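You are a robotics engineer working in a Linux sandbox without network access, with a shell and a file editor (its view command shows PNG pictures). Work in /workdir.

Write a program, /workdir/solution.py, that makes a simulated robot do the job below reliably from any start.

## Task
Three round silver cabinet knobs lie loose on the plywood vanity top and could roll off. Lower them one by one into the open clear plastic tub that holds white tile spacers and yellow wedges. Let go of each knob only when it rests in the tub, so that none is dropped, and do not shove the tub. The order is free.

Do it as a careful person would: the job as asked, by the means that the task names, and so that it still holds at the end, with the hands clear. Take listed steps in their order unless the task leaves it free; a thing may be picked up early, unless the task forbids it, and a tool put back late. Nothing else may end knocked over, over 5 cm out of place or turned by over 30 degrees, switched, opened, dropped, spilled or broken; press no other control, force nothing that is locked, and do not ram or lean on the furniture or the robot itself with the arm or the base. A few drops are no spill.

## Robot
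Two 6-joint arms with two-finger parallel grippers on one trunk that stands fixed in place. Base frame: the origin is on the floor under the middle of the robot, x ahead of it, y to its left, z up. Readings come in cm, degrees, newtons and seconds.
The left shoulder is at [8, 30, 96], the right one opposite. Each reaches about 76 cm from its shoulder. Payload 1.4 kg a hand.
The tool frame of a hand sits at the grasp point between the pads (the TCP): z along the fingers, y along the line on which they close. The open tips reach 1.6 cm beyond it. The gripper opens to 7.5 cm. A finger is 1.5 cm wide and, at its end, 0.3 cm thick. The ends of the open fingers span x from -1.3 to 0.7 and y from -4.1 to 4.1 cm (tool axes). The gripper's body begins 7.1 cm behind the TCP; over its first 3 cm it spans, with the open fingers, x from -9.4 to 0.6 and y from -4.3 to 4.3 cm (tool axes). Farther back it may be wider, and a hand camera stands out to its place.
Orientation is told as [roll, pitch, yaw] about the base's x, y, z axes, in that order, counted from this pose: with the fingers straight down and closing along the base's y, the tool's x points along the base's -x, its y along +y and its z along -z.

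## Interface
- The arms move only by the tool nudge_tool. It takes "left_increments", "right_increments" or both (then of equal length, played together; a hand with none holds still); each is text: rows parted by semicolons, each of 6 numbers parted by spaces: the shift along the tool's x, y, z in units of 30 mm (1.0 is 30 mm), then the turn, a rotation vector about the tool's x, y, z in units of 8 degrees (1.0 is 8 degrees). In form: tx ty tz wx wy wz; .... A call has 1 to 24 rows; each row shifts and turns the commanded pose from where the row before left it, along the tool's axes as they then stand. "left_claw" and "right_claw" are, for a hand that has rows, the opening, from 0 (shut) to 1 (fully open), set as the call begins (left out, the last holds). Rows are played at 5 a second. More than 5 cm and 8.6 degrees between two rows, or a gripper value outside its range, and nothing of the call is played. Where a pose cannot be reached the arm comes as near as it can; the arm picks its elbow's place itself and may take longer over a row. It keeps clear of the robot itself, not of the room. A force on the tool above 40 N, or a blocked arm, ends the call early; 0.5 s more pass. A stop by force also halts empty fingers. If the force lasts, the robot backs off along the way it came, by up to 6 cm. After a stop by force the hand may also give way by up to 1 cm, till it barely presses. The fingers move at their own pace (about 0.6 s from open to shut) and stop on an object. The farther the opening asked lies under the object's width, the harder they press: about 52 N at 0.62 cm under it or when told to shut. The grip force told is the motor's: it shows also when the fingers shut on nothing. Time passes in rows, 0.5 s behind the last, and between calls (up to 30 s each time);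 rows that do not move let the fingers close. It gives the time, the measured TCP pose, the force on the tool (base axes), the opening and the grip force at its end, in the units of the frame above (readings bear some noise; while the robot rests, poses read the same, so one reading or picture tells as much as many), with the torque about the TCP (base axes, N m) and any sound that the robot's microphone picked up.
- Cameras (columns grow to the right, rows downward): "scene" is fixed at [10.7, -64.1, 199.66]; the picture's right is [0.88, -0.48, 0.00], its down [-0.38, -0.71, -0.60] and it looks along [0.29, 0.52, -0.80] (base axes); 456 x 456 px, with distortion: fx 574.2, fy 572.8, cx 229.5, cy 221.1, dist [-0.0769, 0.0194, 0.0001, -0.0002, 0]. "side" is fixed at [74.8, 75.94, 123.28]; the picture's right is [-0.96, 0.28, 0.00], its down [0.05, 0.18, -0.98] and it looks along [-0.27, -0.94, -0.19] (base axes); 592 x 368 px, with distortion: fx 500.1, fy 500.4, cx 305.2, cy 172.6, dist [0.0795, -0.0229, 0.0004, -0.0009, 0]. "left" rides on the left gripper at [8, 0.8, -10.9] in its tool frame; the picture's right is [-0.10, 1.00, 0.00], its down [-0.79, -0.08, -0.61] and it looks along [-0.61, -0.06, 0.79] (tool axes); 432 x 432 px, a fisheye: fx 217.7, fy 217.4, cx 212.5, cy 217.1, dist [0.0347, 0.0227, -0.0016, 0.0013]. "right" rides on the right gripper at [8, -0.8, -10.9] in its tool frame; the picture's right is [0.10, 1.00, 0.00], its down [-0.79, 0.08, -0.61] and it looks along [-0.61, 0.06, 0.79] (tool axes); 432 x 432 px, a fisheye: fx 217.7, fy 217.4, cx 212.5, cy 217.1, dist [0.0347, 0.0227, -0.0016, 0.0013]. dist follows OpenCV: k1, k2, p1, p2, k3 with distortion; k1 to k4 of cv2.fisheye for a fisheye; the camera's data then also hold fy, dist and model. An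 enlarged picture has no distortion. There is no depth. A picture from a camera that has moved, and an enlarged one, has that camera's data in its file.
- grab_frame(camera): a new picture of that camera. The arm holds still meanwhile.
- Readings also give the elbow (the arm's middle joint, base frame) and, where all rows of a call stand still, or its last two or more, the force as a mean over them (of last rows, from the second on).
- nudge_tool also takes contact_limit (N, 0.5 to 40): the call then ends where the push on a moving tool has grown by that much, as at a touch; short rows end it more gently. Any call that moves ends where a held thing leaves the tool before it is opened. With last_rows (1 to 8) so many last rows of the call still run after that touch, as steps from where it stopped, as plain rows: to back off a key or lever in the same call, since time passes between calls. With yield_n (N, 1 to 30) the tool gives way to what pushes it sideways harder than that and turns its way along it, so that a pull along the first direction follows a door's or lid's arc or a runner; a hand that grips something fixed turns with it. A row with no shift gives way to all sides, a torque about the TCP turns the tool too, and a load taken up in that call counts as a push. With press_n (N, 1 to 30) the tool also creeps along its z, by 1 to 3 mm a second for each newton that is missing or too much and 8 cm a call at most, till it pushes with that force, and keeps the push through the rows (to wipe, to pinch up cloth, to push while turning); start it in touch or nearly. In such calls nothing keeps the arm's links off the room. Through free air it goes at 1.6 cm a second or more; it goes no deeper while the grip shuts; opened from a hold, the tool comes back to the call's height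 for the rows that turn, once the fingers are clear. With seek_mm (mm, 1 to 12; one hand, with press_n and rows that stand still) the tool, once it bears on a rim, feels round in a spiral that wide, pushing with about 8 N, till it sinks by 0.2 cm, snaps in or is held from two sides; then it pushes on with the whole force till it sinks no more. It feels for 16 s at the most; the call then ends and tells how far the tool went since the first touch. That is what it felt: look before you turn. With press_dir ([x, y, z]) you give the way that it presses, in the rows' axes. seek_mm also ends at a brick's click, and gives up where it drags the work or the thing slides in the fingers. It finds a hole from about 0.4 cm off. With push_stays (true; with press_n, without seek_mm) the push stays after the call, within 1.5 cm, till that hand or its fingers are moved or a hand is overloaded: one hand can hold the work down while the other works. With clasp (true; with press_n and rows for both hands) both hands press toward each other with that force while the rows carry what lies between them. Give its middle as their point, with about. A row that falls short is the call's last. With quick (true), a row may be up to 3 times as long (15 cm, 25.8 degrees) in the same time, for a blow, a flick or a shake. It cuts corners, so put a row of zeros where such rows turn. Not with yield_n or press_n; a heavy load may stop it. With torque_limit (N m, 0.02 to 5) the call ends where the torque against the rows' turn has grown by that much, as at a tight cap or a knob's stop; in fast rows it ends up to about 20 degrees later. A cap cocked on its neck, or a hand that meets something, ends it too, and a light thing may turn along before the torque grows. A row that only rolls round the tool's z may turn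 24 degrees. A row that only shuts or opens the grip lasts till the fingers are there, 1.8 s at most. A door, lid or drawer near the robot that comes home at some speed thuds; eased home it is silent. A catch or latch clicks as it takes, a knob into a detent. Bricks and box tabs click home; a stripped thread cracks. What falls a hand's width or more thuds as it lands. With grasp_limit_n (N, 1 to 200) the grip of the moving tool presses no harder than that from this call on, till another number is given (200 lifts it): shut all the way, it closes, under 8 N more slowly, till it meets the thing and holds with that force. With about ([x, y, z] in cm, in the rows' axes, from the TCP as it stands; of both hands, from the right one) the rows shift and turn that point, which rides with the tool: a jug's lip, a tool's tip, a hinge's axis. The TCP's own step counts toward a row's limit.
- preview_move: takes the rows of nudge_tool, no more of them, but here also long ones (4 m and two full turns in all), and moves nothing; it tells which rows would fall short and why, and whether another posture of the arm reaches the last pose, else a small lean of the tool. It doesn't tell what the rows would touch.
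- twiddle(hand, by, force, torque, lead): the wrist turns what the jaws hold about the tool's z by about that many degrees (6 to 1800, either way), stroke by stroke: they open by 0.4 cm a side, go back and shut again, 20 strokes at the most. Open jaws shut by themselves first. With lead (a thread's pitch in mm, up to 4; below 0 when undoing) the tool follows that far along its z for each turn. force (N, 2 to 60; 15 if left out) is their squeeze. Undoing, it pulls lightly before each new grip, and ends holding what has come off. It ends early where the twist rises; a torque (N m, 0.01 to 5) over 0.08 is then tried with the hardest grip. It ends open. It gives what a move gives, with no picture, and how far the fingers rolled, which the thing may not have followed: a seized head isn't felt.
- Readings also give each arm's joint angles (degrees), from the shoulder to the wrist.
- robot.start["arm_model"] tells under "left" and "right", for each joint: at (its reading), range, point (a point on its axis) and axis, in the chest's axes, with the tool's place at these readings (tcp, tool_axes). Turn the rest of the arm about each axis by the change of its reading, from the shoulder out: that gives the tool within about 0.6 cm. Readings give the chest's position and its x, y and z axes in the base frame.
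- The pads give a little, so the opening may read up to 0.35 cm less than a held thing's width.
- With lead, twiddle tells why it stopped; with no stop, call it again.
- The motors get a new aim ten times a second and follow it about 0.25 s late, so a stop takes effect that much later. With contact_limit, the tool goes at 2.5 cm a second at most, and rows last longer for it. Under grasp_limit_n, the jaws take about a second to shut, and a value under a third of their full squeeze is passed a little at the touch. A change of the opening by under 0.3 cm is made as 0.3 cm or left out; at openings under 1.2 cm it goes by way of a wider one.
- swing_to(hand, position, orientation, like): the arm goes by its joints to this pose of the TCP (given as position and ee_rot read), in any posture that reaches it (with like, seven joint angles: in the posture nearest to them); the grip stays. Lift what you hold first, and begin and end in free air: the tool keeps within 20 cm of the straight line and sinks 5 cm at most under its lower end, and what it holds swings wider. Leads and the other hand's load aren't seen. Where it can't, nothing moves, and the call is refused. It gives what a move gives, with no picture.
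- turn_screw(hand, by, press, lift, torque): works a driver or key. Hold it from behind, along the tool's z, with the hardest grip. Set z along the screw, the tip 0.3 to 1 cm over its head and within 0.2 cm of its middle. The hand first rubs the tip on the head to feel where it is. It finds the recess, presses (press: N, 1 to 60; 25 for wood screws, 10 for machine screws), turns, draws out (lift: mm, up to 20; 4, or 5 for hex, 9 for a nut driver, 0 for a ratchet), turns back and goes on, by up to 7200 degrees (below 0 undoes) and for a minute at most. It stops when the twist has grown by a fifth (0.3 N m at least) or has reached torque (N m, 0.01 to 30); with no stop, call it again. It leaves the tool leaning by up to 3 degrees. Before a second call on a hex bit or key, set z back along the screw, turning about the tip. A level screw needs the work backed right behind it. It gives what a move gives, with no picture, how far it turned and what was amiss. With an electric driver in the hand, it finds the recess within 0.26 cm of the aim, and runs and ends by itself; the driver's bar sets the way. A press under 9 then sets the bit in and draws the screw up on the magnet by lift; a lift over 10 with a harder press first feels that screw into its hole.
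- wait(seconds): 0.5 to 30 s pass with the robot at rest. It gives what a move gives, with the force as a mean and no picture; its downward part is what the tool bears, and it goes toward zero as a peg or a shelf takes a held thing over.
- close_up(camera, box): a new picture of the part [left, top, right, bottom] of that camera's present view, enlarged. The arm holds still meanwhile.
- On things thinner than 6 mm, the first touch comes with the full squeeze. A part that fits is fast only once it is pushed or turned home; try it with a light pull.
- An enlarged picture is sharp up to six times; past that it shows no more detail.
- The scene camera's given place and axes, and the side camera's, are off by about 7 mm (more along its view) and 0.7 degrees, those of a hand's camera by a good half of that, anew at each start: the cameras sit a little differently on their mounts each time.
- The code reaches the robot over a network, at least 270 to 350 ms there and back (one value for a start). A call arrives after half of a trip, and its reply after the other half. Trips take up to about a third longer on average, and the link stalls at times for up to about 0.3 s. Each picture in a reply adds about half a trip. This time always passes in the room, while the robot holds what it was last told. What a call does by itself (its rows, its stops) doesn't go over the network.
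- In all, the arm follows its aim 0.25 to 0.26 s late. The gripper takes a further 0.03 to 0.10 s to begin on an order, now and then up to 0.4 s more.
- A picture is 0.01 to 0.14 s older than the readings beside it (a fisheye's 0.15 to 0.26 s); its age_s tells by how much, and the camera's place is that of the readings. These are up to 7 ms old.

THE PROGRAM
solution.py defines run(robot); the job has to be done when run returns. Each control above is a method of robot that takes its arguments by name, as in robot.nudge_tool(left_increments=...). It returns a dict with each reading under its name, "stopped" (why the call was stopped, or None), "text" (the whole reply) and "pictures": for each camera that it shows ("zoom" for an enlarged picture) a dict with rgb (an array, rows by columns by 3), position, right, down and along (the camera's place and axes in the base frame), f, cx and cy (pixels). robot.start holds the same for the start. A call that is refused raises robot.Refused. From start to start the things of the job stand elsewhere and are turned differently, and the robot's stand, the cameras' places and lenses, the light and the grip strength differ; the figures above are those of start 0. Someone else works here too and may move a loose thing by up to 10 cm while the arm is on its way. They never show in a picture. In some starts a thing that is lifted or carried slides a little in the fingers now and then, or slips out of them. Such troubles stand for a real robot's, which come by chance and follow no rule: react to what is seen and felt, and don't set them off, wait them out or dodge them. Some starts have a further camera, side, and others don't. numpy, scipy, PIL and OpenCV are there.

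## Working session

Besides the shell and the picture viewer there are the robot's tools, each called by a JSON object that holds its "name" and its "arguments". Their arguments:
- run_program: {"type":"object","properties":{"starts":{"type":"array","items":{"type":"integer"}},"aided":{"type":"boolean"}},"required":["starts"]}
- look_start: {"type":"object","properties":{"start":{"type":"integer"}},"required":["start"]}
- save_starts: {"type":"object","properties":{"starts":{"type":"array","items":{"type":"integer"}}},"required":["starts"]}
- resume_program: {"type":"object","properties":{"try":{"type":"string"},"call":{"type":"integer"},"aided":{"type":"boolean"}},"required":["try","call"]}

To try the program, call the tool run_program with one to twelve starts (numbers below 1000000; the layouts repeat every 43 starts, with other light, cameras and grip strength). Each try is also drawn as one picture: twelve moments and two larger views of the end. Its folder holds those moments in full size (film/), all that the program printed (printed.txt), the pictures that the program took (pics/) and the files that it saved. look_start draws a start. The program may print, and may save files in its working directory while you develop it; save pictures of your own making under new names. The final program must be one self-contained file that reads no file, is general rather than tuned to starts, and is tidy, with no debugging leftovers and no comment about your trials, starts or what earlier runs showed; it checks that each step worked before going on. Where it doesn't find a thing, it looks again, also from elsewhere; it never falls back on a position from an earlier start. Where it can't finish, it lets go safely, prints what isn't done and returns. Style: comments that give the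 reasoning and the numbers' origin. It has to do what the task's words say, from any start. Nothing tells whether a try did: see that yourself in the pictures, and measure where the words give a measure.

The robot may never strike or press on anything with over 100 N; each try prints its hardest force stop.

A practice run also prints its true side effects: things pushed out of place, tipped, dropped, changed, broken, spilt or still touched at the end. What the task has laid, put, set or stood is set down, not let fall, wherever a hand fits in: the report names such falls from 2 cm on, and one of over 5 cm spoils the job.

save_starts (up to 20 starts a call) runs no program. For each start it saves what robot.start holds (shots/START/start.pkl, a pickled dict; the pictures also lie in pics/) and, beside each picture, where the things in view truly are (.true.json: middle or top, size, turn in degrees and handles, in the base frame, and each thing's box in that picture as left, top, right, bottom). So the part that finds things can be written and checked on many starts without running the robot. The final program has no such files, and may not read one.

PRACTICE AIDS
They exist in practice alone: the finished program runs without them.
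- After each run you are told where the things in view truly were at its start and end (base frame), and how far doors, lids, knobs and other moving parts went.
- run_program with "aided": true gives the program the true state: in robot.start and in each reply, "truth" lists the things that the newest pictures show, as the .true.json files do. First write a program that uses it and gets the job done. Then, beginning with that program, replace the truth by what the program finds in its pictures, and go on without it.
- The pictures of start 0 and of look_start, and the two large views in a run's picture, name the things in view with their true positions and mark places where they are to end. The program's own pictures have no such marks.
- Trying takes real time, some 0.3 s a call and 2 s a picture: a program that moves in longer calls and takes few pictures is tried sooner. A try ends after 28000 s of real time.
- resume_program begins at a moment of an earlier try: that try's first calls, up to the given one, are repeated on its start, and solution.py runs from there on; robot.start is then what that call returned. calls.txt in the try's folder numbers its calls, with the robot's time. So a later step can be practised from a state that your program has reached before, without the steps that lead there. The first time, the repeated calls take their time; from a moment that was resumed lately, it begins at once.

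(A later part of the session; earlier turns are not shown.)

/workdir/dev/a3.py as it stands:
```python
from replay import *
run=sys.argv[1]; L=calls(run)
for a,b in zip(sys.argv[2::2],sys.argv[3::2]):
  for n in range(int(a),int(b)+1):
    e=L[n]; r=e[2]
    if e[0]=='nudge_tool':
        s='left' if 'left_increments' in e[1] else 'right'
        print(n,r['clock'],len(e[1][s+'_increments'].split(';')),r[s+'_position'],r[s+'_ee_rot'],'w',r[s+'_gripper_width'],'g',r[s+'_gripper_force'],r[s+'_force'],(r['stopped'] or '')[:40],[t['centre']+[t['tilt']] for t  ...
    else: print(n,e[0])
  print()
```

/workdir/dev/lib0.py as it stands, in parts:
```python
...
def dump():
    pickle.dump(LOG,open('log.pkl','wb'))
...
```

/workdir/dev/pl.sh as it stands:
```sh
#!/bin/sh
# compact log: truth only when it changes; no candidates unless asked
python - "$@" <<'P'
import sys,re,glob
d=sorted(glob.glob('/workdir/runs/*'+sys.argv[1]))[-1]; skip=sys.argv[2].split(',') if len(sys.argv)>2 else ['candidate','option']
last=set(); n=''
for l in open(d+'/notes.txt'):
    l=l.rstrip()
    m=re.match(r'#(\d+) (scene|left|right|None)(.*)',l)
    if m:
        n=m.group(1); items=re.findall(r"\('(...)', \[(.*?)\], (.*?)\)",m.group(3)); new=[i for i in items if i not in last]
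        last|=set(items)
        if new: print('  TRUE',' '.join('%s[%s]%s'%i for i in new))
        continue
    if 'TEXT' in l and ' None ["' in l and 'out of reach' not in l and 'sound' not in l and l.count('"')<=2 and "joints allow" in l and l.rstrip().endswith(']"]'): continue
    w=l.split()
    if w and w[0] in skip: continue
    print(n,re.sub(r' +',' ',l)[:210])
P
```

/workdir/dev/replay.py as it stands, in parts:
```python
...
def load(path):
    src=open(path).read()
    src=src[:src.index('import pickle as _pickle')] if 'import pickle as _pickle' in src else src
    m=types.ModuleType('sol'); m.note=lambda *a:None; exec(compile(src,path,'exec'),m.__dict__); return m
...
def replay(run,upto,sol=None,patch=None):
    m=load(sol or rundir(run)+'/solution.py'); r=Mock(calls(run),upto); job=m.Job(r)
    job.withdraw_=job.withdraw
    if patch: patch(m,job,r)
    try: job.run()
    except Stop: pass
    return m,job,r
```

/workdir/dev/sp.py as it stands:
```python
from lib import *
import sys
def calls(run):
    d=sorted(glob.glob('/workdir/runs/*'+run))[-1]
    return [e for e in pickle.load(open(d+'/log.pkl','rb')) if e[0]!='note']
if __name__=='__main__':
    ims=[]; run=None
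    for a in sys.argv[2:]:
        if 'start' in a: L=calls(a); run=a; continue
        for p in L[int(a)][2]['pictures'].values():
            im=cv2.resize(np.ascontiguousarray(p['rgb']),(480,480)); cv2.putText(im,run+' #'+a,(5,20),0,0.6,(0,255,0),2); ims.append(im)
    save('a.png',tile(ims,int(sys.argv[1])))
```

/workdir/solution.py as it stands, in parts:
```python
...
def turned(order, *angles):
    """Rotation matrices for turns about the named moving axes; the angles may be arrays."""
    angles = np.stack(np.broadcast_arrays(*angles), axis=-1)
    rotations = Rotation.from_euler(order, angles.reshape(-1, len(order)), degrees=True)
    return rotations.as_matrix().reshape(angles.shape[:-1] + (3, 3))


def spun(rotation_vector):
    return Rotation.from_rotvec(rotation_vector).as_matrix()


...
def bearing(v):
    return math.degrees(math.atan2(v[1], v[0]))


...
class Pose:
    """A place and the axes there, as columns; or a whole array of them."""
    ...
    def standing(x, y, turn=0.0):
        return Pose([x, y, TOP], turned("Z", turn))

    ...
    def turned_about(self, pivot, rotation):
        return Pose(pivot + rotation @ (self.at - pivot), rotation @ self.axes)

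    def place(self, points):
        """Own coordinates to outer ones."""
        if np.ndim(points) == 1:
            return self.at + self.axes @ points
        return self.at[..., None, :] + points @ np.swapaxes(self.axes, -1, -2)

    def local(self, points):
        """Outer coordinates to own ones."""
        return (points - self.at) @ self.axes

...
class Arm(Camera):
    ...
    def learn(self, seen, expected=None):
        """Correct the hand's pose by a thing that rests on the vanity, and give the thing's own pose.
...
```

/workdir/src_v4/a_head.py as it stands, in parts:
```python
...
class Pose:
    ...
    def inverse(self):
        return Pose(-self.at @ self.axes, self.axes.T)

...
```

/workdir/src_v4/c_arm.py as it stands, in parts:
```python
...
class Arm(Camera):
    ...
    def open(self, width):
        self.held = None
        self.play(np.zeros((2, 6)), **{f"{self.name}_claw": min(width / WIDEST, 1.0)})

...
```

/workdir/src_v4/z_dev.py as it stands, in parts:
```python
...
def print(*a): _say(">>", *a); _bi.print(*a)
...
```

View /workdir/v/a.png

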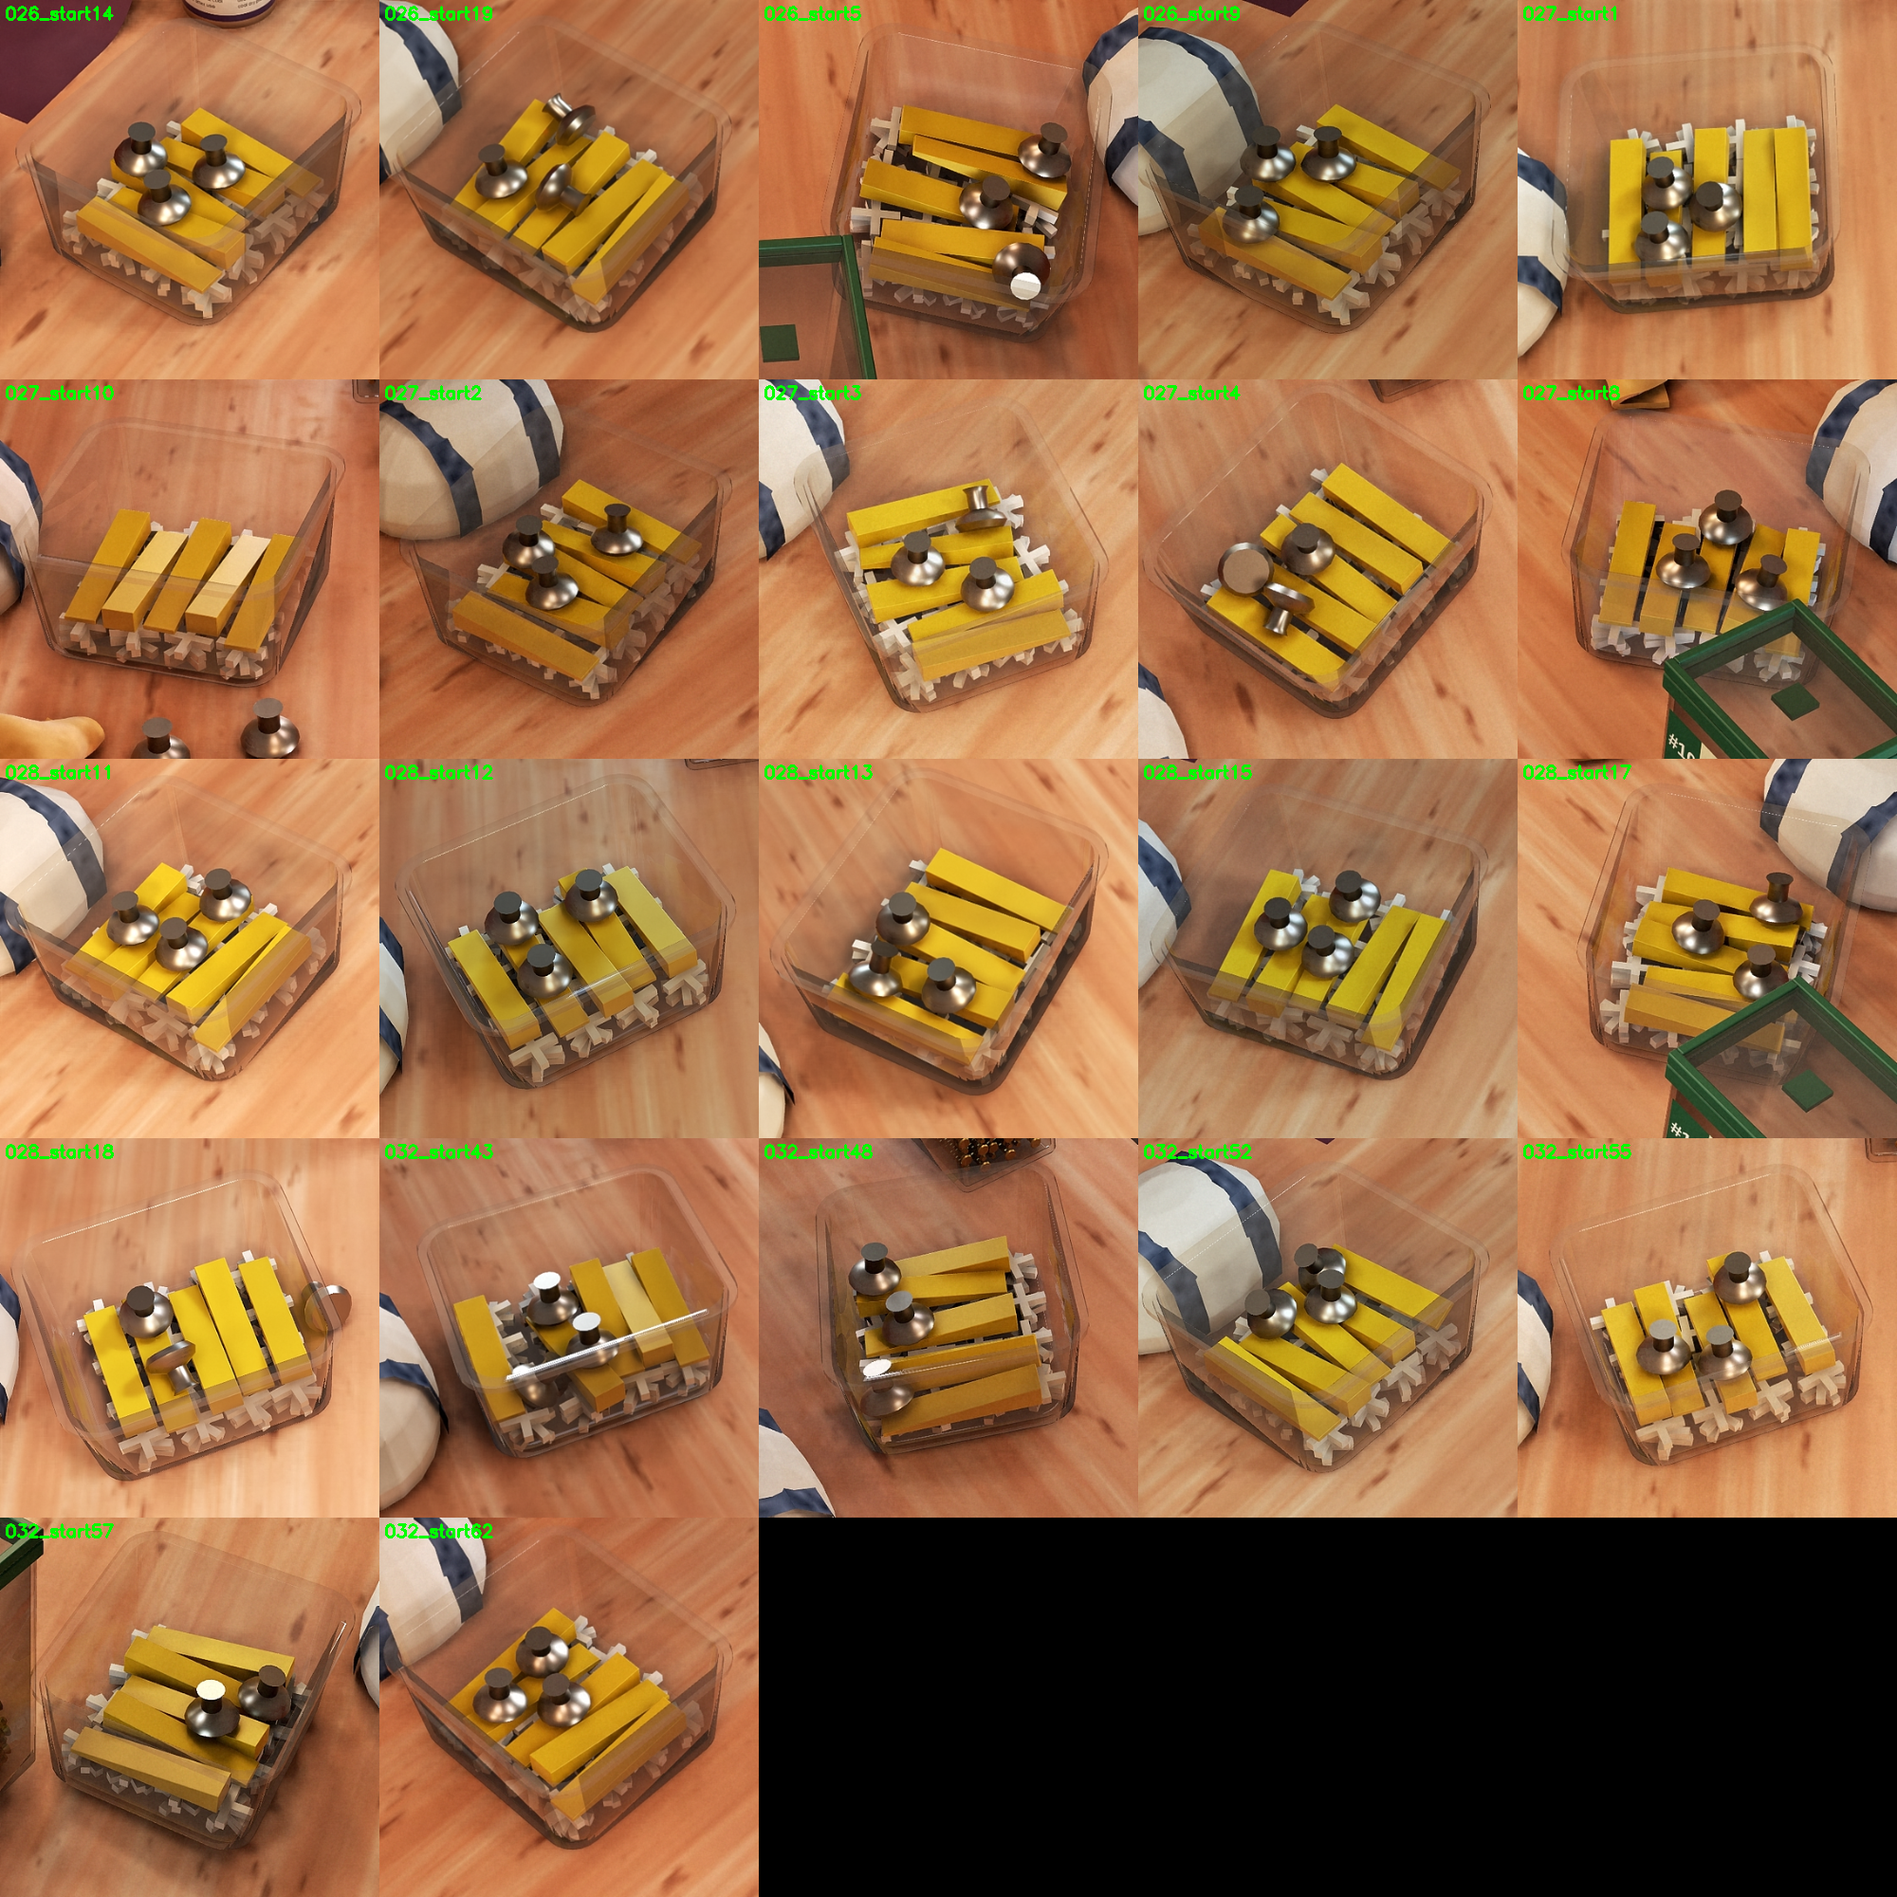

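```bash
cd /workdir/dev; cat > ts_collect.py <<'P'
"""collect hand-camera tub sights with a held knob"""
from replay import *
import io,contextlib
from multiprocessing import Pool
def one(d):
    run=d.split('/')[-1]; out=[]
    def patch(m,job,r):
        st=job.sight_tub; mt=m.match_tub; cur={}
        def f(view,guesses,knobs,tilt):
            res=mt(view,guesses,knobs,tilt); cur['x']=(view,guesses,knobs,res); return res
        m.match_tub=f
        def g(arm):
            doubt,off,tw=arm.doubt,arm.offset.copy(),arm.twist.copy(); P=lambda p:(p.at.copy(),p.axes.copy())
            ok=st(arm); view,guesses,knobs,res=cur['x']
            if arm.held is not None:
                hand=view.pose@arm.mount.inverse()
                out.append(dict(run=run,n=r.n,arm=arm.name,pic=view.picture,pose=P(view.pose),guess=P(guesses[0]),knobs=[P(k) for k in knobs],hand=P(hand),held=P(arm.held),doubt=doubt,offset=off,twist=tw,truth=r.L[r.n][2].get('truth'),truth0=r.L[0][2].get('truth'),ok=ok,seen=P(res[0]),q=res[1]))
            return ok
        job.sight_tub=g
    try:
        with contextlib.redirect_stdout(io.StringIO()): replay(run,10**6,patch=patch)
    except Exception as e: print(run,'ERR',repr(e)[:100])
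    return out
ds=[d for p in sys.argv[1:] for d in sorted(glob.glob('/workdir/runs/%s_*'%p))]
with Pool(os.cpu_count()) as p: R=sum(p.map(one,ds,1),[])
pickle.dump(R,open('/tmp/ts.pkl','wb')); print(len(R))
P
nproc; export OMP_NUM_THREADS=1; time python ts_collect.py 021 024 025 026 027 028 032
```

```text
2
Still running in the background as job /tmp/bash_jobs.1000/2041e81e3414 (pid 8818).
```

```bash
cat /tmp/bash_jobs.1000/2041e81e3414/std*; cd /workdir/dev; cat > ts_eval.py <<'P'
from replay import *
m=load('/workdir/solution.py'); R=pickle.load(open('/tmp/ts.pkl','rb')); P=lambda p:m.Pose(*p)
def truth(e):
    T=e['truth']; tub=[t for t in T if 'tub' in t['name']]; ks=[t for t in T if 'knob' in t['name']]
    if not tub or not ks: return None
    k=max(ks,key=lambda t:t['centre'][2]); 
    if k['centre'][2]<95: return None
    g=m.bearing(P(e['guess']).axes[:,0]); yaw=tub[0]['yaw']; yaw+=90*round((g-yaw)/90)
    return m.Pose.standing(*tub[0]['centre'][:2],yaw),np.array(k['centre']),k['tilt']
def err(e,seen):
    """error of the held knob's place in the tub's frame after learn(), in (ahead, left, up) of the hand; slant; yaw error"""
    tub,k,tilt=truth(e); hand=P(e['hand']); held=P(e['held'])
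    up=m.spun(0.8*np.cross(seen.axes[:,2],m.UP)); s=seen.turned_about(hand.at,up); hand2=hand.turned_about(hand.at,up)
    flat=m.Pose(s.at,m.turned('Z',m.bearing(s.axes[:,0])))
    d=flat.local((hand2@held).place(m.KNOB_WAIST))-tub.local(k)
    d=d@flat.axes.T@m.turned('Z',m.bearing(hand.axes[:,2]))
    return d,np.degrees(np.arccos(seen.axes[2,2])),(m.bearing(s.axes[:,0])-m.bearing(tub.axes[:,0])+180)%360-180
R=[e for e in R if e['truth'] and truth(e)]
if __name__=='__main__':
    rows=[]
    for e in R:
        d,sl,yw=err(e,P(e['seen'])); d0,_,_=err(e,P(e['guess']))
        rows.append((e['q'],e['doubt'],sl,yw,*d,np.linalg.norm(d0),np.linalg.norm(P(e['seen']).at-P(e['guess']).at),len(e['knobs']),e['ok']))
        if (np.linalg.norm(d)>0.75 and e['ok']) or (sl>3.5): print(e['run'],e['n'],e['arm'][0],'q%.2f doubt%.1f slant%.1f yaw%.1f'%rows[-1][:4],'err',d,'before',d0,'n',len(e['knobs']),e['ok'])
    A=np.array(rows,float); print(len(A)); ok=A[:,-1]>0
    print('ok',ok.mean(),'mean',A[ok,4:7].mean(0),'sd',A[ok,4:7].std(0))
    for lo,hi in ((0,.05),(.05,1.2),(1.2,9)):
        s=ok&(A[:,1]>=lo)&(A[:,1]<hi); print('doubt',lo,hi,s.sum(),'slant pct',np.percentile(A[s,2],[50,90,97,100]),'err',np.percentile(np.linalg.norm(A[s,4:7],axis=1),[50,90,97,100]),'before',np.percentile(A[s,7],[50,90,97,100]),'shift',np.percentile(A[s,8],[50,90,97,100]))
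    import itertools
    for k,g in itertools.groupby(sorted(zip(R,rows),key=lambda x:(x[0]['run'],x[0]['arm'])),key=lambda x:(x[0]['run'],x[0]['arm'])):
        y=[r[3] for e,r in g if e['ok']]
        if y: print(k[0],k[1][0],'yaw %.1f sd %.1f n%d'%(np.mean(y),np.std(y),len(y)),end=' | ')
P
python ts_eval.py
```

```text
real	15m25.977s
user	27m18.943s
sys	1m35.175s
2
335
021_start0 56 l q0.60 doubt1.5 slant1.6 yaw-1.3 err [-0.75  0.03  0.4 ] before [ 0.31  0.28 -0.01] n 0 True
021_start0 196 l q0.42 doubt1.5 slant1.9 yaw-3.8 err [-0.95 -0.92  1.  ] before [ 0.12 -0.03 -0.16] n 1 True
021_start16 94 r q0.38 doubt1.5 slant1.0 yaw3.5 err [-0.58  0.52  0.44] before [0.47 0.45 0.16] n 1 True
021_start6 38 r q0.59 doubt1.5 slant1.5 yaw2.0 err [-0.71  0.05  0.32] before [ 0.06  0.18 -0.2 ] n 0 True
021_start9 102 r q0.48 doubt1.5 slant3.7 yaw2.2 err [-0.51  0.33  0.04] before [ 0.02 -0.46  1.28] n 0 True
026_start14 320 r q0.39 doubt1.5 slant1.6 yaw-1.2 err [-0.71  0.05  0.33] before [-0.03 -0.45 -0.08] n 1 True
026_start19 187 l q0.61 doubt1.5 slant2.4 yaw-1.3 err [-0.72  0.2   0.27] before [-0.28  0.36  0.27] n 0 True
026_start19 266 l q0.41 doubt1.5 slant1.2 yaw-1.1 err [-1.    0.01  0.48] before [-0.41  0.38  0.15] n 1 True
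026_start5 159 l q0.46 doubt1.5 slant2.4 yaw-4.9 err [-0.8   0.19  0.27] before [-0.22  1.02 -0.38] n 0 True
026_start5 168 l q0.44 doubt0.0 slant1.1 yaw-5.1 err [ 0.04 -0.04  0.91] before [-0.02 -0.04  0.37] n 0 True
026_start5 256 l q0.34 doubt1.5 slant4.1 yaw-4.6 err [-0.59 -0.13  0.27] before [ 0.14  0.05 -0.42] n 1 True
026_start5 260 l q0.39 doubt0.6 slant5.5 yaw-4.2 err [-0.89 -0.04  0.54] before [-0.23  0.43  0.71] n 1 True
026_start9 200 l q0.55 doubt1.5 slant1.7 yaw0.3 err [-0.6  -0.13  0.44] before [ 0.2   0.04 -0.09] n 0 True
026_start9 256 r q0.42 doubt1.5 slant1.6 yaw3.7 err [-0.71  0.48  0.31] before [-0.34  0.1   0.4 ] n 1 True
027_start10 44 l q0.56 doubt1.5 slant1.4 yaw-1.9 err [-0.81  0.32  0.68] before [-0.4   0.55  0.1 ] n 0 True
027_start10 94 l q0.48 doubt1.5 slant1.1 yaw-1.9 err [-0.58  0.1   0.58] before [-0.28 -0.1   0.2 ] n 1 True
027_start2 100 l q0.41 doubt1.5 slant5.3 yaw-0.2 err [ 0.3  -0.09 -0.38] before [ 0.06 -0.68  0.17] n 1 True
027_start2 153 l q0.33 doubt1.5 slant6.4 yaw0.4 err [ 0.55  0.27 -0.58] before [ 0.86  0.23 -0.2 ] n 2 True
027_start8 150 l q0.48 doubt1.5 slant0.9 yaw-1.2 err [-0.71 -0.09  0.42] before [0.12 0.65 0.14] n 1 True
027_start8 218 l q0.48 doubt1.5 slant3.5 yaw-2.4 err [-0.57 -0.28  0.46] before [ 0.53 -0.61 -0.01] n 2 True
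028_start13 200 r q0.54 doubt1.5 slant1.7 yaw0.7 err [-0.65 -0.09  0.39] before [ 0.3   0.67 -0.24] n 1 True
028_start17 39 l q0.38 doubt1.5 slant1.4 yaw-0.3 err [-0.73  0.26  0.21] before [0.25 0.26 0.33] n 0 True
028_start17 100 r q0.43 doubt0.0 slant1.3 yaw1.5 err [-0.79 -0.03  0.4 ] before [-0.53  0.14  0.01] n 1 True
028_start17 152 r q0.33 doubt1.5 slant0.6 yaw1.0 err [-0.56  0.17  0.57] before [ 0.13 -0.11  0.03] n 2 True
028_start17 159 r q0.31 doubt0.0 slant0.4 yaw1.6 err [-0.74 -0.18  0.36] before [-0.66  0.06  0.3 ] n 2 True
032_start48 122 l q0.41 doubt1.5 slant2.3 yaw-4.7 err [-0.73  0.1   0.28] before [ 0.18  0.35 -0.16] n 0 True
032_start48 284 l q0.30 doubt1.5 slant0.8 yaw-8.5 err [-0.5   0.59  0.3 ] before [ 0.93  0.76 -0.06] n 2 True
032_start52 100 l q0.40 doubt1.5 slant4.1 yaw0.6 err [-0.14  0.08  0.03] before [ 0.58  0.44 -0.22] n 1 True
032_start55 56 l q0.39 doubt0.0 slant0.2 yaw0.3 err [-0.64  0.2   0.72] before [-0.62  0.19  0.7 ] n 0 True
032_start55 74 l q0.45 doubt1.5 slant0.4 yaw0.7 err [-1.05  0.32  0.65] before [-0.92  0.61  0.66] n 0 True
032_start55 76 l q0.47 doubt0.8 slant1.1 yaw0.2 err [-0.94  0.23  0.87] before [-0.9  -0.01  0.83] n 0 True
032_start55 79 l q0.39 doubt0.0 slant0.1 yaw0.2 err [-0.72  0.15  0.7 ] before [-0.9   0.12  0.8 ] n 0 True
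032_start55 81 l q0.38 doubt0.0 slant0.2 yaw0.1 err [-0.68  0.21  0.65] before [-0.74  0.3   0.73] n 0 True
032_start55 99 l q0.56 doubt1.5 slant2.3 yaw0.1 err [-0.66  0.53  0.39] before [-0.79  0.67  0.39] n 0 True
032_start55 101 l q0.47 doubt0.8 slant0.7 yaw0.3 err [-0.53  0.49  0.52] before [-0.6   0.62  0.46] n 0 True
032_start55 104 l q0.59 doubt0.0 slant0.6 yaw0.0 err [-0.67  0.35  0.52] before [-0.53  0.39  0.49] n 0 True
032_start55 106 l q0.55 doubt0.0 slant0.2 yaw-0.2 err [-0.67  0.38  0.57] before [-0.66  0.39  0.55] n 0 True
032_start57 181 r q0.33 doubt1.5 slant3.0 yaw-0.4 err [-0.63  0.39  0.26] before [ 0.29 -0.74 -0.09] n 1 True
032_start57 184 r q0.37 doubt1.0 slant7.3 yaw-1.6 err [-2.28  1.41 -0.08] before [-0.5   0.49  0.27] n 1 True
032_start57 187 r q0.46 doubt0.2 slant3.6 yaw-3.6 err [-2.9   1.65 -0.05] before [-2.34  1.07  0.04] n 1 True
032_start57 191 r q0.40 doubt0.0 slant1.9 yaw-3.6 err [-3.13  1.55  0.1 ] before [-2.88  1.85  0.02] n 1 True
032_start57 193 r q0.37 doubt0.0 slant4.2 yaw-4.0 err [-4.52  1.75  0.22] before [-3.11  1.72 -0.02] n 1 False
032_start62 113 l q0.52 doubt1.5 slant1.9 yaw-0.9 err [-0.88  0.28  0.38] before [ 0.04 -0.07  0.28] n 1 True
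032_start62 178 l q0.48 doubt1.5 slant1.6 yaw-1.6 err [-0.75  0.01  0.46] before [0.08 0.14 0.27] n 2 True
335
ok 0.9462686567164179 mean [-0.29  0.08  0.22] sd [0.36 0.21 0.17]
doubt 0 0.05 152 slant pct [0.41 1.07 1.77 3.24] err [0.3  0.57 0.94 3.49] before [0.34 0.65 0.95 3.43] shift [0.12 0.33 0.45 0.64]
doubt 0.05 1.2 77 slant pct [0.63 1.65 3.24 7.26] err [0.32 0.6  1.23 3.33] before [0.66 1.03 1.28 2.57] shift [0.5  0.89 0.95 1.3 ]
doubt 1.2 9 88 slant pct [1.79 3.24 4.13 6.44] err [0.61 0.87 1.11 1.65] before [0.59 0.98 1.31 1.42] shift [0.78 1.34 1.7  2.1 ]
021_start0 l yaw -3.1 sd 1.8 n8 | 021_start14 r yaw -0.7 sd 0.5 n8 | 021_start16 r yaw 2.5 sd 0.5 n12 | 021_start19 l yaw -0.2 sd 0.4 n8 | 021_start19 r yaw -1.4 sd 0.6 n3 | 021_start6 r yaw 1.9 sd 0.4 n13 | 021_start9 r yaw 2.3 sd 0.6 n12 | 026_start14 r yaw -0.5 sd 0.4 n12 | 026_start19 l yaw -1.1 sd 0.2 n12 | 026_start5 l yaw -4.8 sd 0.6 n15 | 026_start9 l yaw 1.0 sd 0.5 n4 | 026_start9 r yaw 3.0 sd 0.4 n8 | 027_start1 l yaw 2.2 sd 0.5 n8 | 027_start1 r yaw -2.2 sd 0.2 n4 | 027_start10 l yaw -1.9 sd 0.1 n8 | 027_start10 r yaw 0.1 sd 0.5 n4 | 027_start2 l yaw 0.1 sd 0.6 n12 | 027_start3 l yaw -1.8 sd 0.4 n12 | 027_start4 l yaw -0.1 sd 0.4 n8 | 027_start4 r yaw 4.0 sd 0.4 n4 | 027_start8 l yaw -1.6 sd 0.4 n6 | 027_start8 r yaw 0.1 sd 0.3 n4 | 028_start11 l yaw 0.8 sd 1.1 n8 | 028_start11 r yaw -0.4 sd 0.3 n4 | 028_start12 l yaw -0.0 sd 0.2 n6 | 028_start12 r yaw -2.2 sd 0.6 n4 | 028_start13 l yaw 1.9 sd 0.1 n8 | 028_start13 r yaw 0.9 sd 0.3 n4 | 028_start15 l yaw -3.4 sd 0.2 n4 | 028_start15 r yaw 0.8 sd 0.3 n8 | 028_start17 l yaw -0.7 sd 0.3 n4 | 028_start17 r yaw 2.1 sd 1.2 n7 | 028_start18 l yaw -1.2 sd 0.2 n4 | 028_start18 r yaw 1.4 sd 0.2 n4 | 032_start43 l yaw -1.7 sd 0.7 n12 | 032_start48 l yaw -5.3 sd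 1.2 n8 | 032_start52 l yaw 0.7 sd 0.4 n8 | 032_start52 r yaw 5.0 sd 1.1 n3 | 032_start55 l yaw 0.2 sd 0.2 n12 | 032_start55 r yaw -2.7 sd 0.4 n4 | 032_start57 r yaw -1.5 sd 1.3 n8 | 032_start62 l yaw -0.9 sd 0.4 n8 | 032_start62 r yaw 0.3 sd 0.2 n4 | /workdir/dev/ts_eval.py:17: RuntimeWarning: invalid value encountered in arccos
  return d,np.degrees(np.arccos(seen.axes[2,2])),(m.bearing(s.axes[:,0])-m.bearing(tub.axes[:,0])+180)%360-180
```

```bash
cd /workdir; dev/pl.sh 032_start55 lower,option,stayed,candidate,look,box,ways,via,task,pick | cut -c1-170 | head -90
```

```text
  TRUE cab[51.5, 21.9, 90.8]0 cle[60.3, 1.4, 93.5]112.0 cab[41.1, -14.1, 90.8]0 cab[44.0, -2.0, 90.8]0
1  mount left True [ 0.53 0.24 -0.65]
5  mount right True [-0.13 0.06 0.11]
11  tub scene <[60.48 1.46 89.6 ] yaw112 ax[0. 0.]> 0.61
26  sight left <[ 40.96 -14.71 90.43] yaw0 ax[-0.8 1.2]> 0.50 <[ 39.14 -12.25 96.02] h-37 t51.4>
26  learnt [ 0.47 0.58 -0.77] [-0.27 1.09 0.28]
28  sight left <[ 41.5 -13.96 89.6 ] yaw0 ax[-0.5 0.3]> 0.57 <[ 41.47 -14.22 95.92] h-38 t51.4>
28  learnt [ 0.38 0.47 -0.77] [-0.26 1.58 0.24]
29  sight left <[ 41.36 -14.03 89.62] yaw0 ax[-0.1 0.1]> 0.58 <[ 41.38 -14.33 95.93] h-38 t50.9>
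32  sight left <[ 41.45 -13.96 89.59] yaw0 ax[-0. -0.]> 0.47 <[ 41.47 -14.21 93.29] h-37 t48.8>
34  sight left <[ 41.45 -13.97 89.58] yaw0 ax[-0.2 -0.1]> 0.47 <[ 41.6 -13.94 91.36] h-37 t46.8>
37  sight left <[ 41.44 -14.17 89.57] yaw-0 ax[-0.2 0.2]> 0.38 <[ 41.41 -13.88 89.66] h-36 t44.8>
37  rim [-0.36 -0.22 -0.08] [-0.03 0.29 0.09] [ 0.24 0. -0.46]
37  shut 3.04
37  shut 2.99
  TRUE cab[41.2, -13.9, 91.4]1
42  held [-0.33 -0. -0.12] 0.41 0.27 2.99
42  drop [-1.5 1.6 3.07] <[59.53 -0.44 92.84] h-68 t49.0> <[ 59.44 -0.4 100.57] h-64 t54.5> 1.16
  TRUE cab[55.2, 6.4, 102.6]12
48  held [-0.34 -0.01 -0.1 ] 0.43 0.36 2.99
49  tub sight <[61.48 1.8 88.82] yaw113 ax[-1.4 -3. ]> 0.44 <[60.48 1.46 89.6 ] yaw112 ax[0. 0.]> <[ 55.94 6.73 101.01] h-63 t54.7> 1.50
49  learnt [-0.38 0.64 -0.06] [ 0.83 0.24 -1.64]
49  drop [-1.5 1.6 3.07] <[59.55 -0.44 92.88] h-68 t50.5> <[ 59.46 -0.4 100.61] h-64 t56.0> 1.18
  TRUE cab[59.5, -0.5, 101.4]12
51  tub sight <[60.19 1.43 89.82] yaw112 ax[-0.2 0.1]> 0.44 <[60.48 1.46 89.6 ] yaw113 ax[0. 0.]> <[ 59.4 -0.28 100.7 ] h-64 t56.2> 0.85
51  learnt [-0.06 0.67 -0.28] [ 0.92 0.36 -1.74]
51  drop [-1.5 1.6 3.07] <[59.54 -0.44 92.88] h-68 t50.5> <[ 59.45 -0.4 100.61] h-64 t56.0> 1.16
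  TRUE cab[59.2, -0.6, 99.2]10
54  tub sight <[60.46 1.49 89.63] yaw112 ax[0.1 0. ]> 0.42 <[60.48 1.46 89.6 ] yaw112 ax[0. 0.]> <[59.38 -0.3 98.26] h-65 t54.2> 0.00
54  learnt [-0.06 0.64 -0.32] [ 0.87 0.34 -1.69]
  TRUE cab[59.3, -1.2, 96.4]22
56  tub sight <[60.47 1.45 89.58] yaw112 ax[ 0. -0.2]> 0.39 <[60.48 1.46 89.6 ] yaw112 ax[0. 0.]> <[59.46 -0.46 95.93] h-66 t52.5> 0.00
56  learnt [-0.05 0.66 -0.29] [ 0.88 0.22 -1.7 ]
57  held [-0.39 -0.13 0.28] 0.57 0.17 2.66
57 >> Setback: the knob did not come to rest on the wedges.
  TRUE cab[41.7, -14.2, 93.9]20
70  tub scene <[60.53 1.46 89.6 ] yaw112 ax[0. 0.]> 0.49
70  drop [-3. -2.4 2.98] <[63.8 -0.34 92.82] h-48 t52.0> <[ 63.71 -0.3 100.64] h-46 t58.5> 1.28
  TRUE cab[57.8, 4.2, 101.5]24
73  held [-0.5 -0.73 1.07] 1.96 0.19 2.66
74  tub sight <[60.76 1.54 89.62] yaw113 ax[0.2 0.3]> 0.45 <[60.48 1.46 89.6 ] yaw112 ax[0. 0.]> <[ 57.88 5.31 101. ] h-45 t58.6> 1.50
74  learnt [-0.37 0.54 -0.3 ] [ 0.73 0.3 -1.45]
74  drop [-3. -2.4 2.98] <[63.81 -0.32 92.82] h-48 t52.0> <[ 63.73 -0.28 100.64] h-46 t58.5> 1.27
  TRUE cab[63.8, -0.8, 101.1]24
76  tub sight <[60.38 1.12 89.54] yaw112 ax[-0.2 1.1]> 0.47 <[60.48 1.46 89.6 ] yaw113 ax[0. 0.]> <[ 63.5 -0.09 100.77] h-46 t58.9> 0.82
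76  learnt [-0.25 0.72 -0.27] [ 0.53 1.02 -1.02]
76  drop [-3. -2.4 2.98] <[63.8 -0.34 92.82] h-48 t52.0> <[ 63.71 -0.3 100.64] h-46 t58.5> 1.29
  TRUE cab[64.1, -1.2, 98.5]22
79  tub sight <[60.33 1.56 89.7 ] yaw112 ax[0. 0.1]> 0.39 <[60.48 1.46 89.6 ] yaw112 ax[0. 0.]> <[63.83 -0.4 98.13] h-46 t56.4> 0.00
79  learnt [-0.1 0.61 -0.38] [ 0.5 1.05 -0.97]
  TRUE cab[63.9, -1.2, 96.3]21
81  tub sight <[60.49 1.59 89.69] yaw112 ax[ 0.1 -0.1]> 0.38 <[60.48 1.46 89.6 ] yaw112 ax[0. 0.]> <[63.84 -0.37 95.86] h-47 t54.6> 0.00
81  learnt [-0.12 0.5 -0.46] [ 0.5 0.92 -0.98]
82  held [ 0.32 0.68 -0.37] 2.02 0.20 2.66
82 >> Setback: the knob did not come to rest on the wedges.
  TRUE cab[42.0, -14.0, 94.1]19
94  tub scene <[60.63 1.44 89.6 ] yaw112 ax[0. 0.]> 0.41
94  drop [ 0.75 -2.4 2.88] <[62.45 3.09 92.86] h22 t59.5> <[ 62.36 3.15 100.79] h19 t63.7> 0.47
  TRUE cab[55.0, 0.2, 101.5]21
98  held [ 0.47 0.55 -0.52] 0.47 0.24 2.66
99  tub sight <[60.12 1.2 89.49] yaw112 ax[1.1 2. ]> 0.56 <[60.48 1.46 89.6 ] yaw112 ax[0. 0.]> <[ 54.45 0.6 100.74] h19 t63.6> 1.50
99  learnt [ 0.07 0.45 -0.46] [ 0.11 -0.49 0.15]
99  drop [ 0.75 -2.4 2.88] <[62.45 3.09 92.86] h22 t59.5> <[ 62.36 3.15 100.79] h19 t63.7> 0.46
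  TRUE cab[62.6, 2.5, 101.5]19
101  tub sight <[60.48 1.57 89.53] yaw112 ax[-0.7 -0.1]> 0.47 <[60.48 1.46 89.6 ] yaw112 ax[0. 0.]> <[ 62.25 2.92 100.81] h19 t64.2> 0.82
101  learnt [ 0.16 0.36 -0.4 ] [-0.01 0.02 0.26]
101  drop [ 0.75 -2.4 2.88] <[62.42 3.09 92.84] h22 t58.0> <[ 62.34 3.15 100.76] h19 t62.3> 0.71
  TRUE cab[62.7, 2.9, 98.5]19
104  tub sight <[60.59 1.48 89.58] yaw112 ax[-0. 0.6]> 0.59 <[60.48 1.46 89.6 ] yaw112 ax[0. 0.]> <[62.4 3.15 97.83] h20 t60.6> 0.00
104  learnt [ 0.05 0.27 -0.37] [-0.24 -0.15 0.69]
  TRUE cab[62.8, 2.9, 96.1]20
106  tub sight <[60.48 1.47 89.58] yaw112 ax[-0.1 0.2]> 0.55 <[60.48 1.46 89.6 ] yaw112 ax[0. 0.]> <[62.34 3.12 95.49] h21 t59.4> 0.00
106  learnt [ 0.06 0.24 -0.35] [-0.32 -0.15 0.82]
107  held [-0.35 -0.12 0.42] 1.93 0.14 2.66
  TRUE cab[63.2, 3.1, 93.7]7
120  stowed <[62.98 3.01 93.42] yaw59 ax[-13.1 -5.1]> <[63.21 3.25 92.69] yaw-0 ax[-4.5 -4.9]> 0.56
125  tub scene <[60.65 1.42 89.6 ] yaw112 ax[0. 0.]> 0.37
  TRUE cab[45.9, 18.1, 90.9]0
130  other <[54.47 23.44 94.04] h113 t1.9> 0.07 0.05
130  sight left <[52.08 24.15 92.22] yaw-0 ax[-0.6 -0.1]> 0.05 <[51.93 22.25 95.79] h-10 t47.9>
130 >> Setback: the knob is not where it was.
134  tub scene <[60.64 1.44 89.6 ] yaw112 ax[0. 0.]> 0.37
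140  sight left <[44.29 -2.26 89.74] yaw-0 ax[-2.3 0.2]> 0.65 <[44.38 -1.78 95.89] h-39 t47.2>
140  learnt [ 0.2 0.51 -0.5 ] [0.36 1.35 0.07]
141  sight left <[44.24 -1.95 89.6 ] yaw-0 ax[-0.5 0. ]> 0.65 <[44.58 -1.55 95.71] h-40 t45.7>
147  sight left <[44.3 -1.79 89.67] yaw-0 ax[-0.2 0. ]> 0.64 <[44.34 -1.99 93.3 ] h-40 t44.7>
149  sight left <[44.3 -1.81 89.52] yaw-0 ax[0.1 0.1]> 0.63 <[44.26 -1.88 91.72] h-40 t42.8>
152  sight left <[44.39 -1.85 89.54] yaw0 ax[-0.2 0.1]> 0.59 <[44.2 -1.7 89.66] h-40 t40.4>
152  rim [-0.37 -0. -0.06] [-0.13 0.11 0.12] [ 0.04 0.09 -0.42]
152  shut 3.04
```

```bash
cd /workdir/dev; python sp.py 4 032_start55 42 48 57 73 82 98 107 120; python a3.py 032_start55 50 58 | cut -c1-200
```

```text
50 71.2 5 [59.22, -0.18, 102.3] [12.9, -55.5, -78.7] w 2.99 g 33.2 [-8.9, 3.8, -3.0]  [[51.5, 21.9, 90.8, 0], [59.5, -0.5, 101.4, 12], [44.0, -2.0, 90.8, 0]]
51 grab_frame
52 72.8 1 [59.06, -0.3, 100.69] [11.0, -54.8, -77.2] w 2.99 g 33.9 [5.4, -1.1, 0.6]  [[51.5, 21.9, 90.8, 0], [59.4, -0.6, 99.7, 11], [44.0, -2.0, 90.8, 0]]
53 74.2 3 [58.93, -0.25, 100.09] [9.7, -53.9, -75.8] w 2.99 g 33.1 [-10.9, 3.8, -3.9]  [[51.5, 21.9, 90.8, 0], [59.2, -0.6, 99.2, 10], [44.0, -2.0, 90.8, 0]]
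54 grab_frame
55 76.3 4 [59.05, -0.42, 97.83] [6.8, -52.5, -73.5] w 2.66 g 35.3 [-4.7, 1.9, -1.3]  [[51.5, 21.9, 90.8, 0], [59.3, -1.2, 96.4, 22], [44.0, -2.0, 90.8, 0]]
56 grab_frame
57 close_up
58 78.8 3 [59.13, -0.51, 97.28] [6.2, -52.3, -73.1] w 2.66 g 34.8 [1.7, 0.7, 3.4]  [[51.5, 21.9, 90.8, 0], [59.4, -1.3, 95.9, 21], [44.0, -2.0, 90.8, 0]]
```

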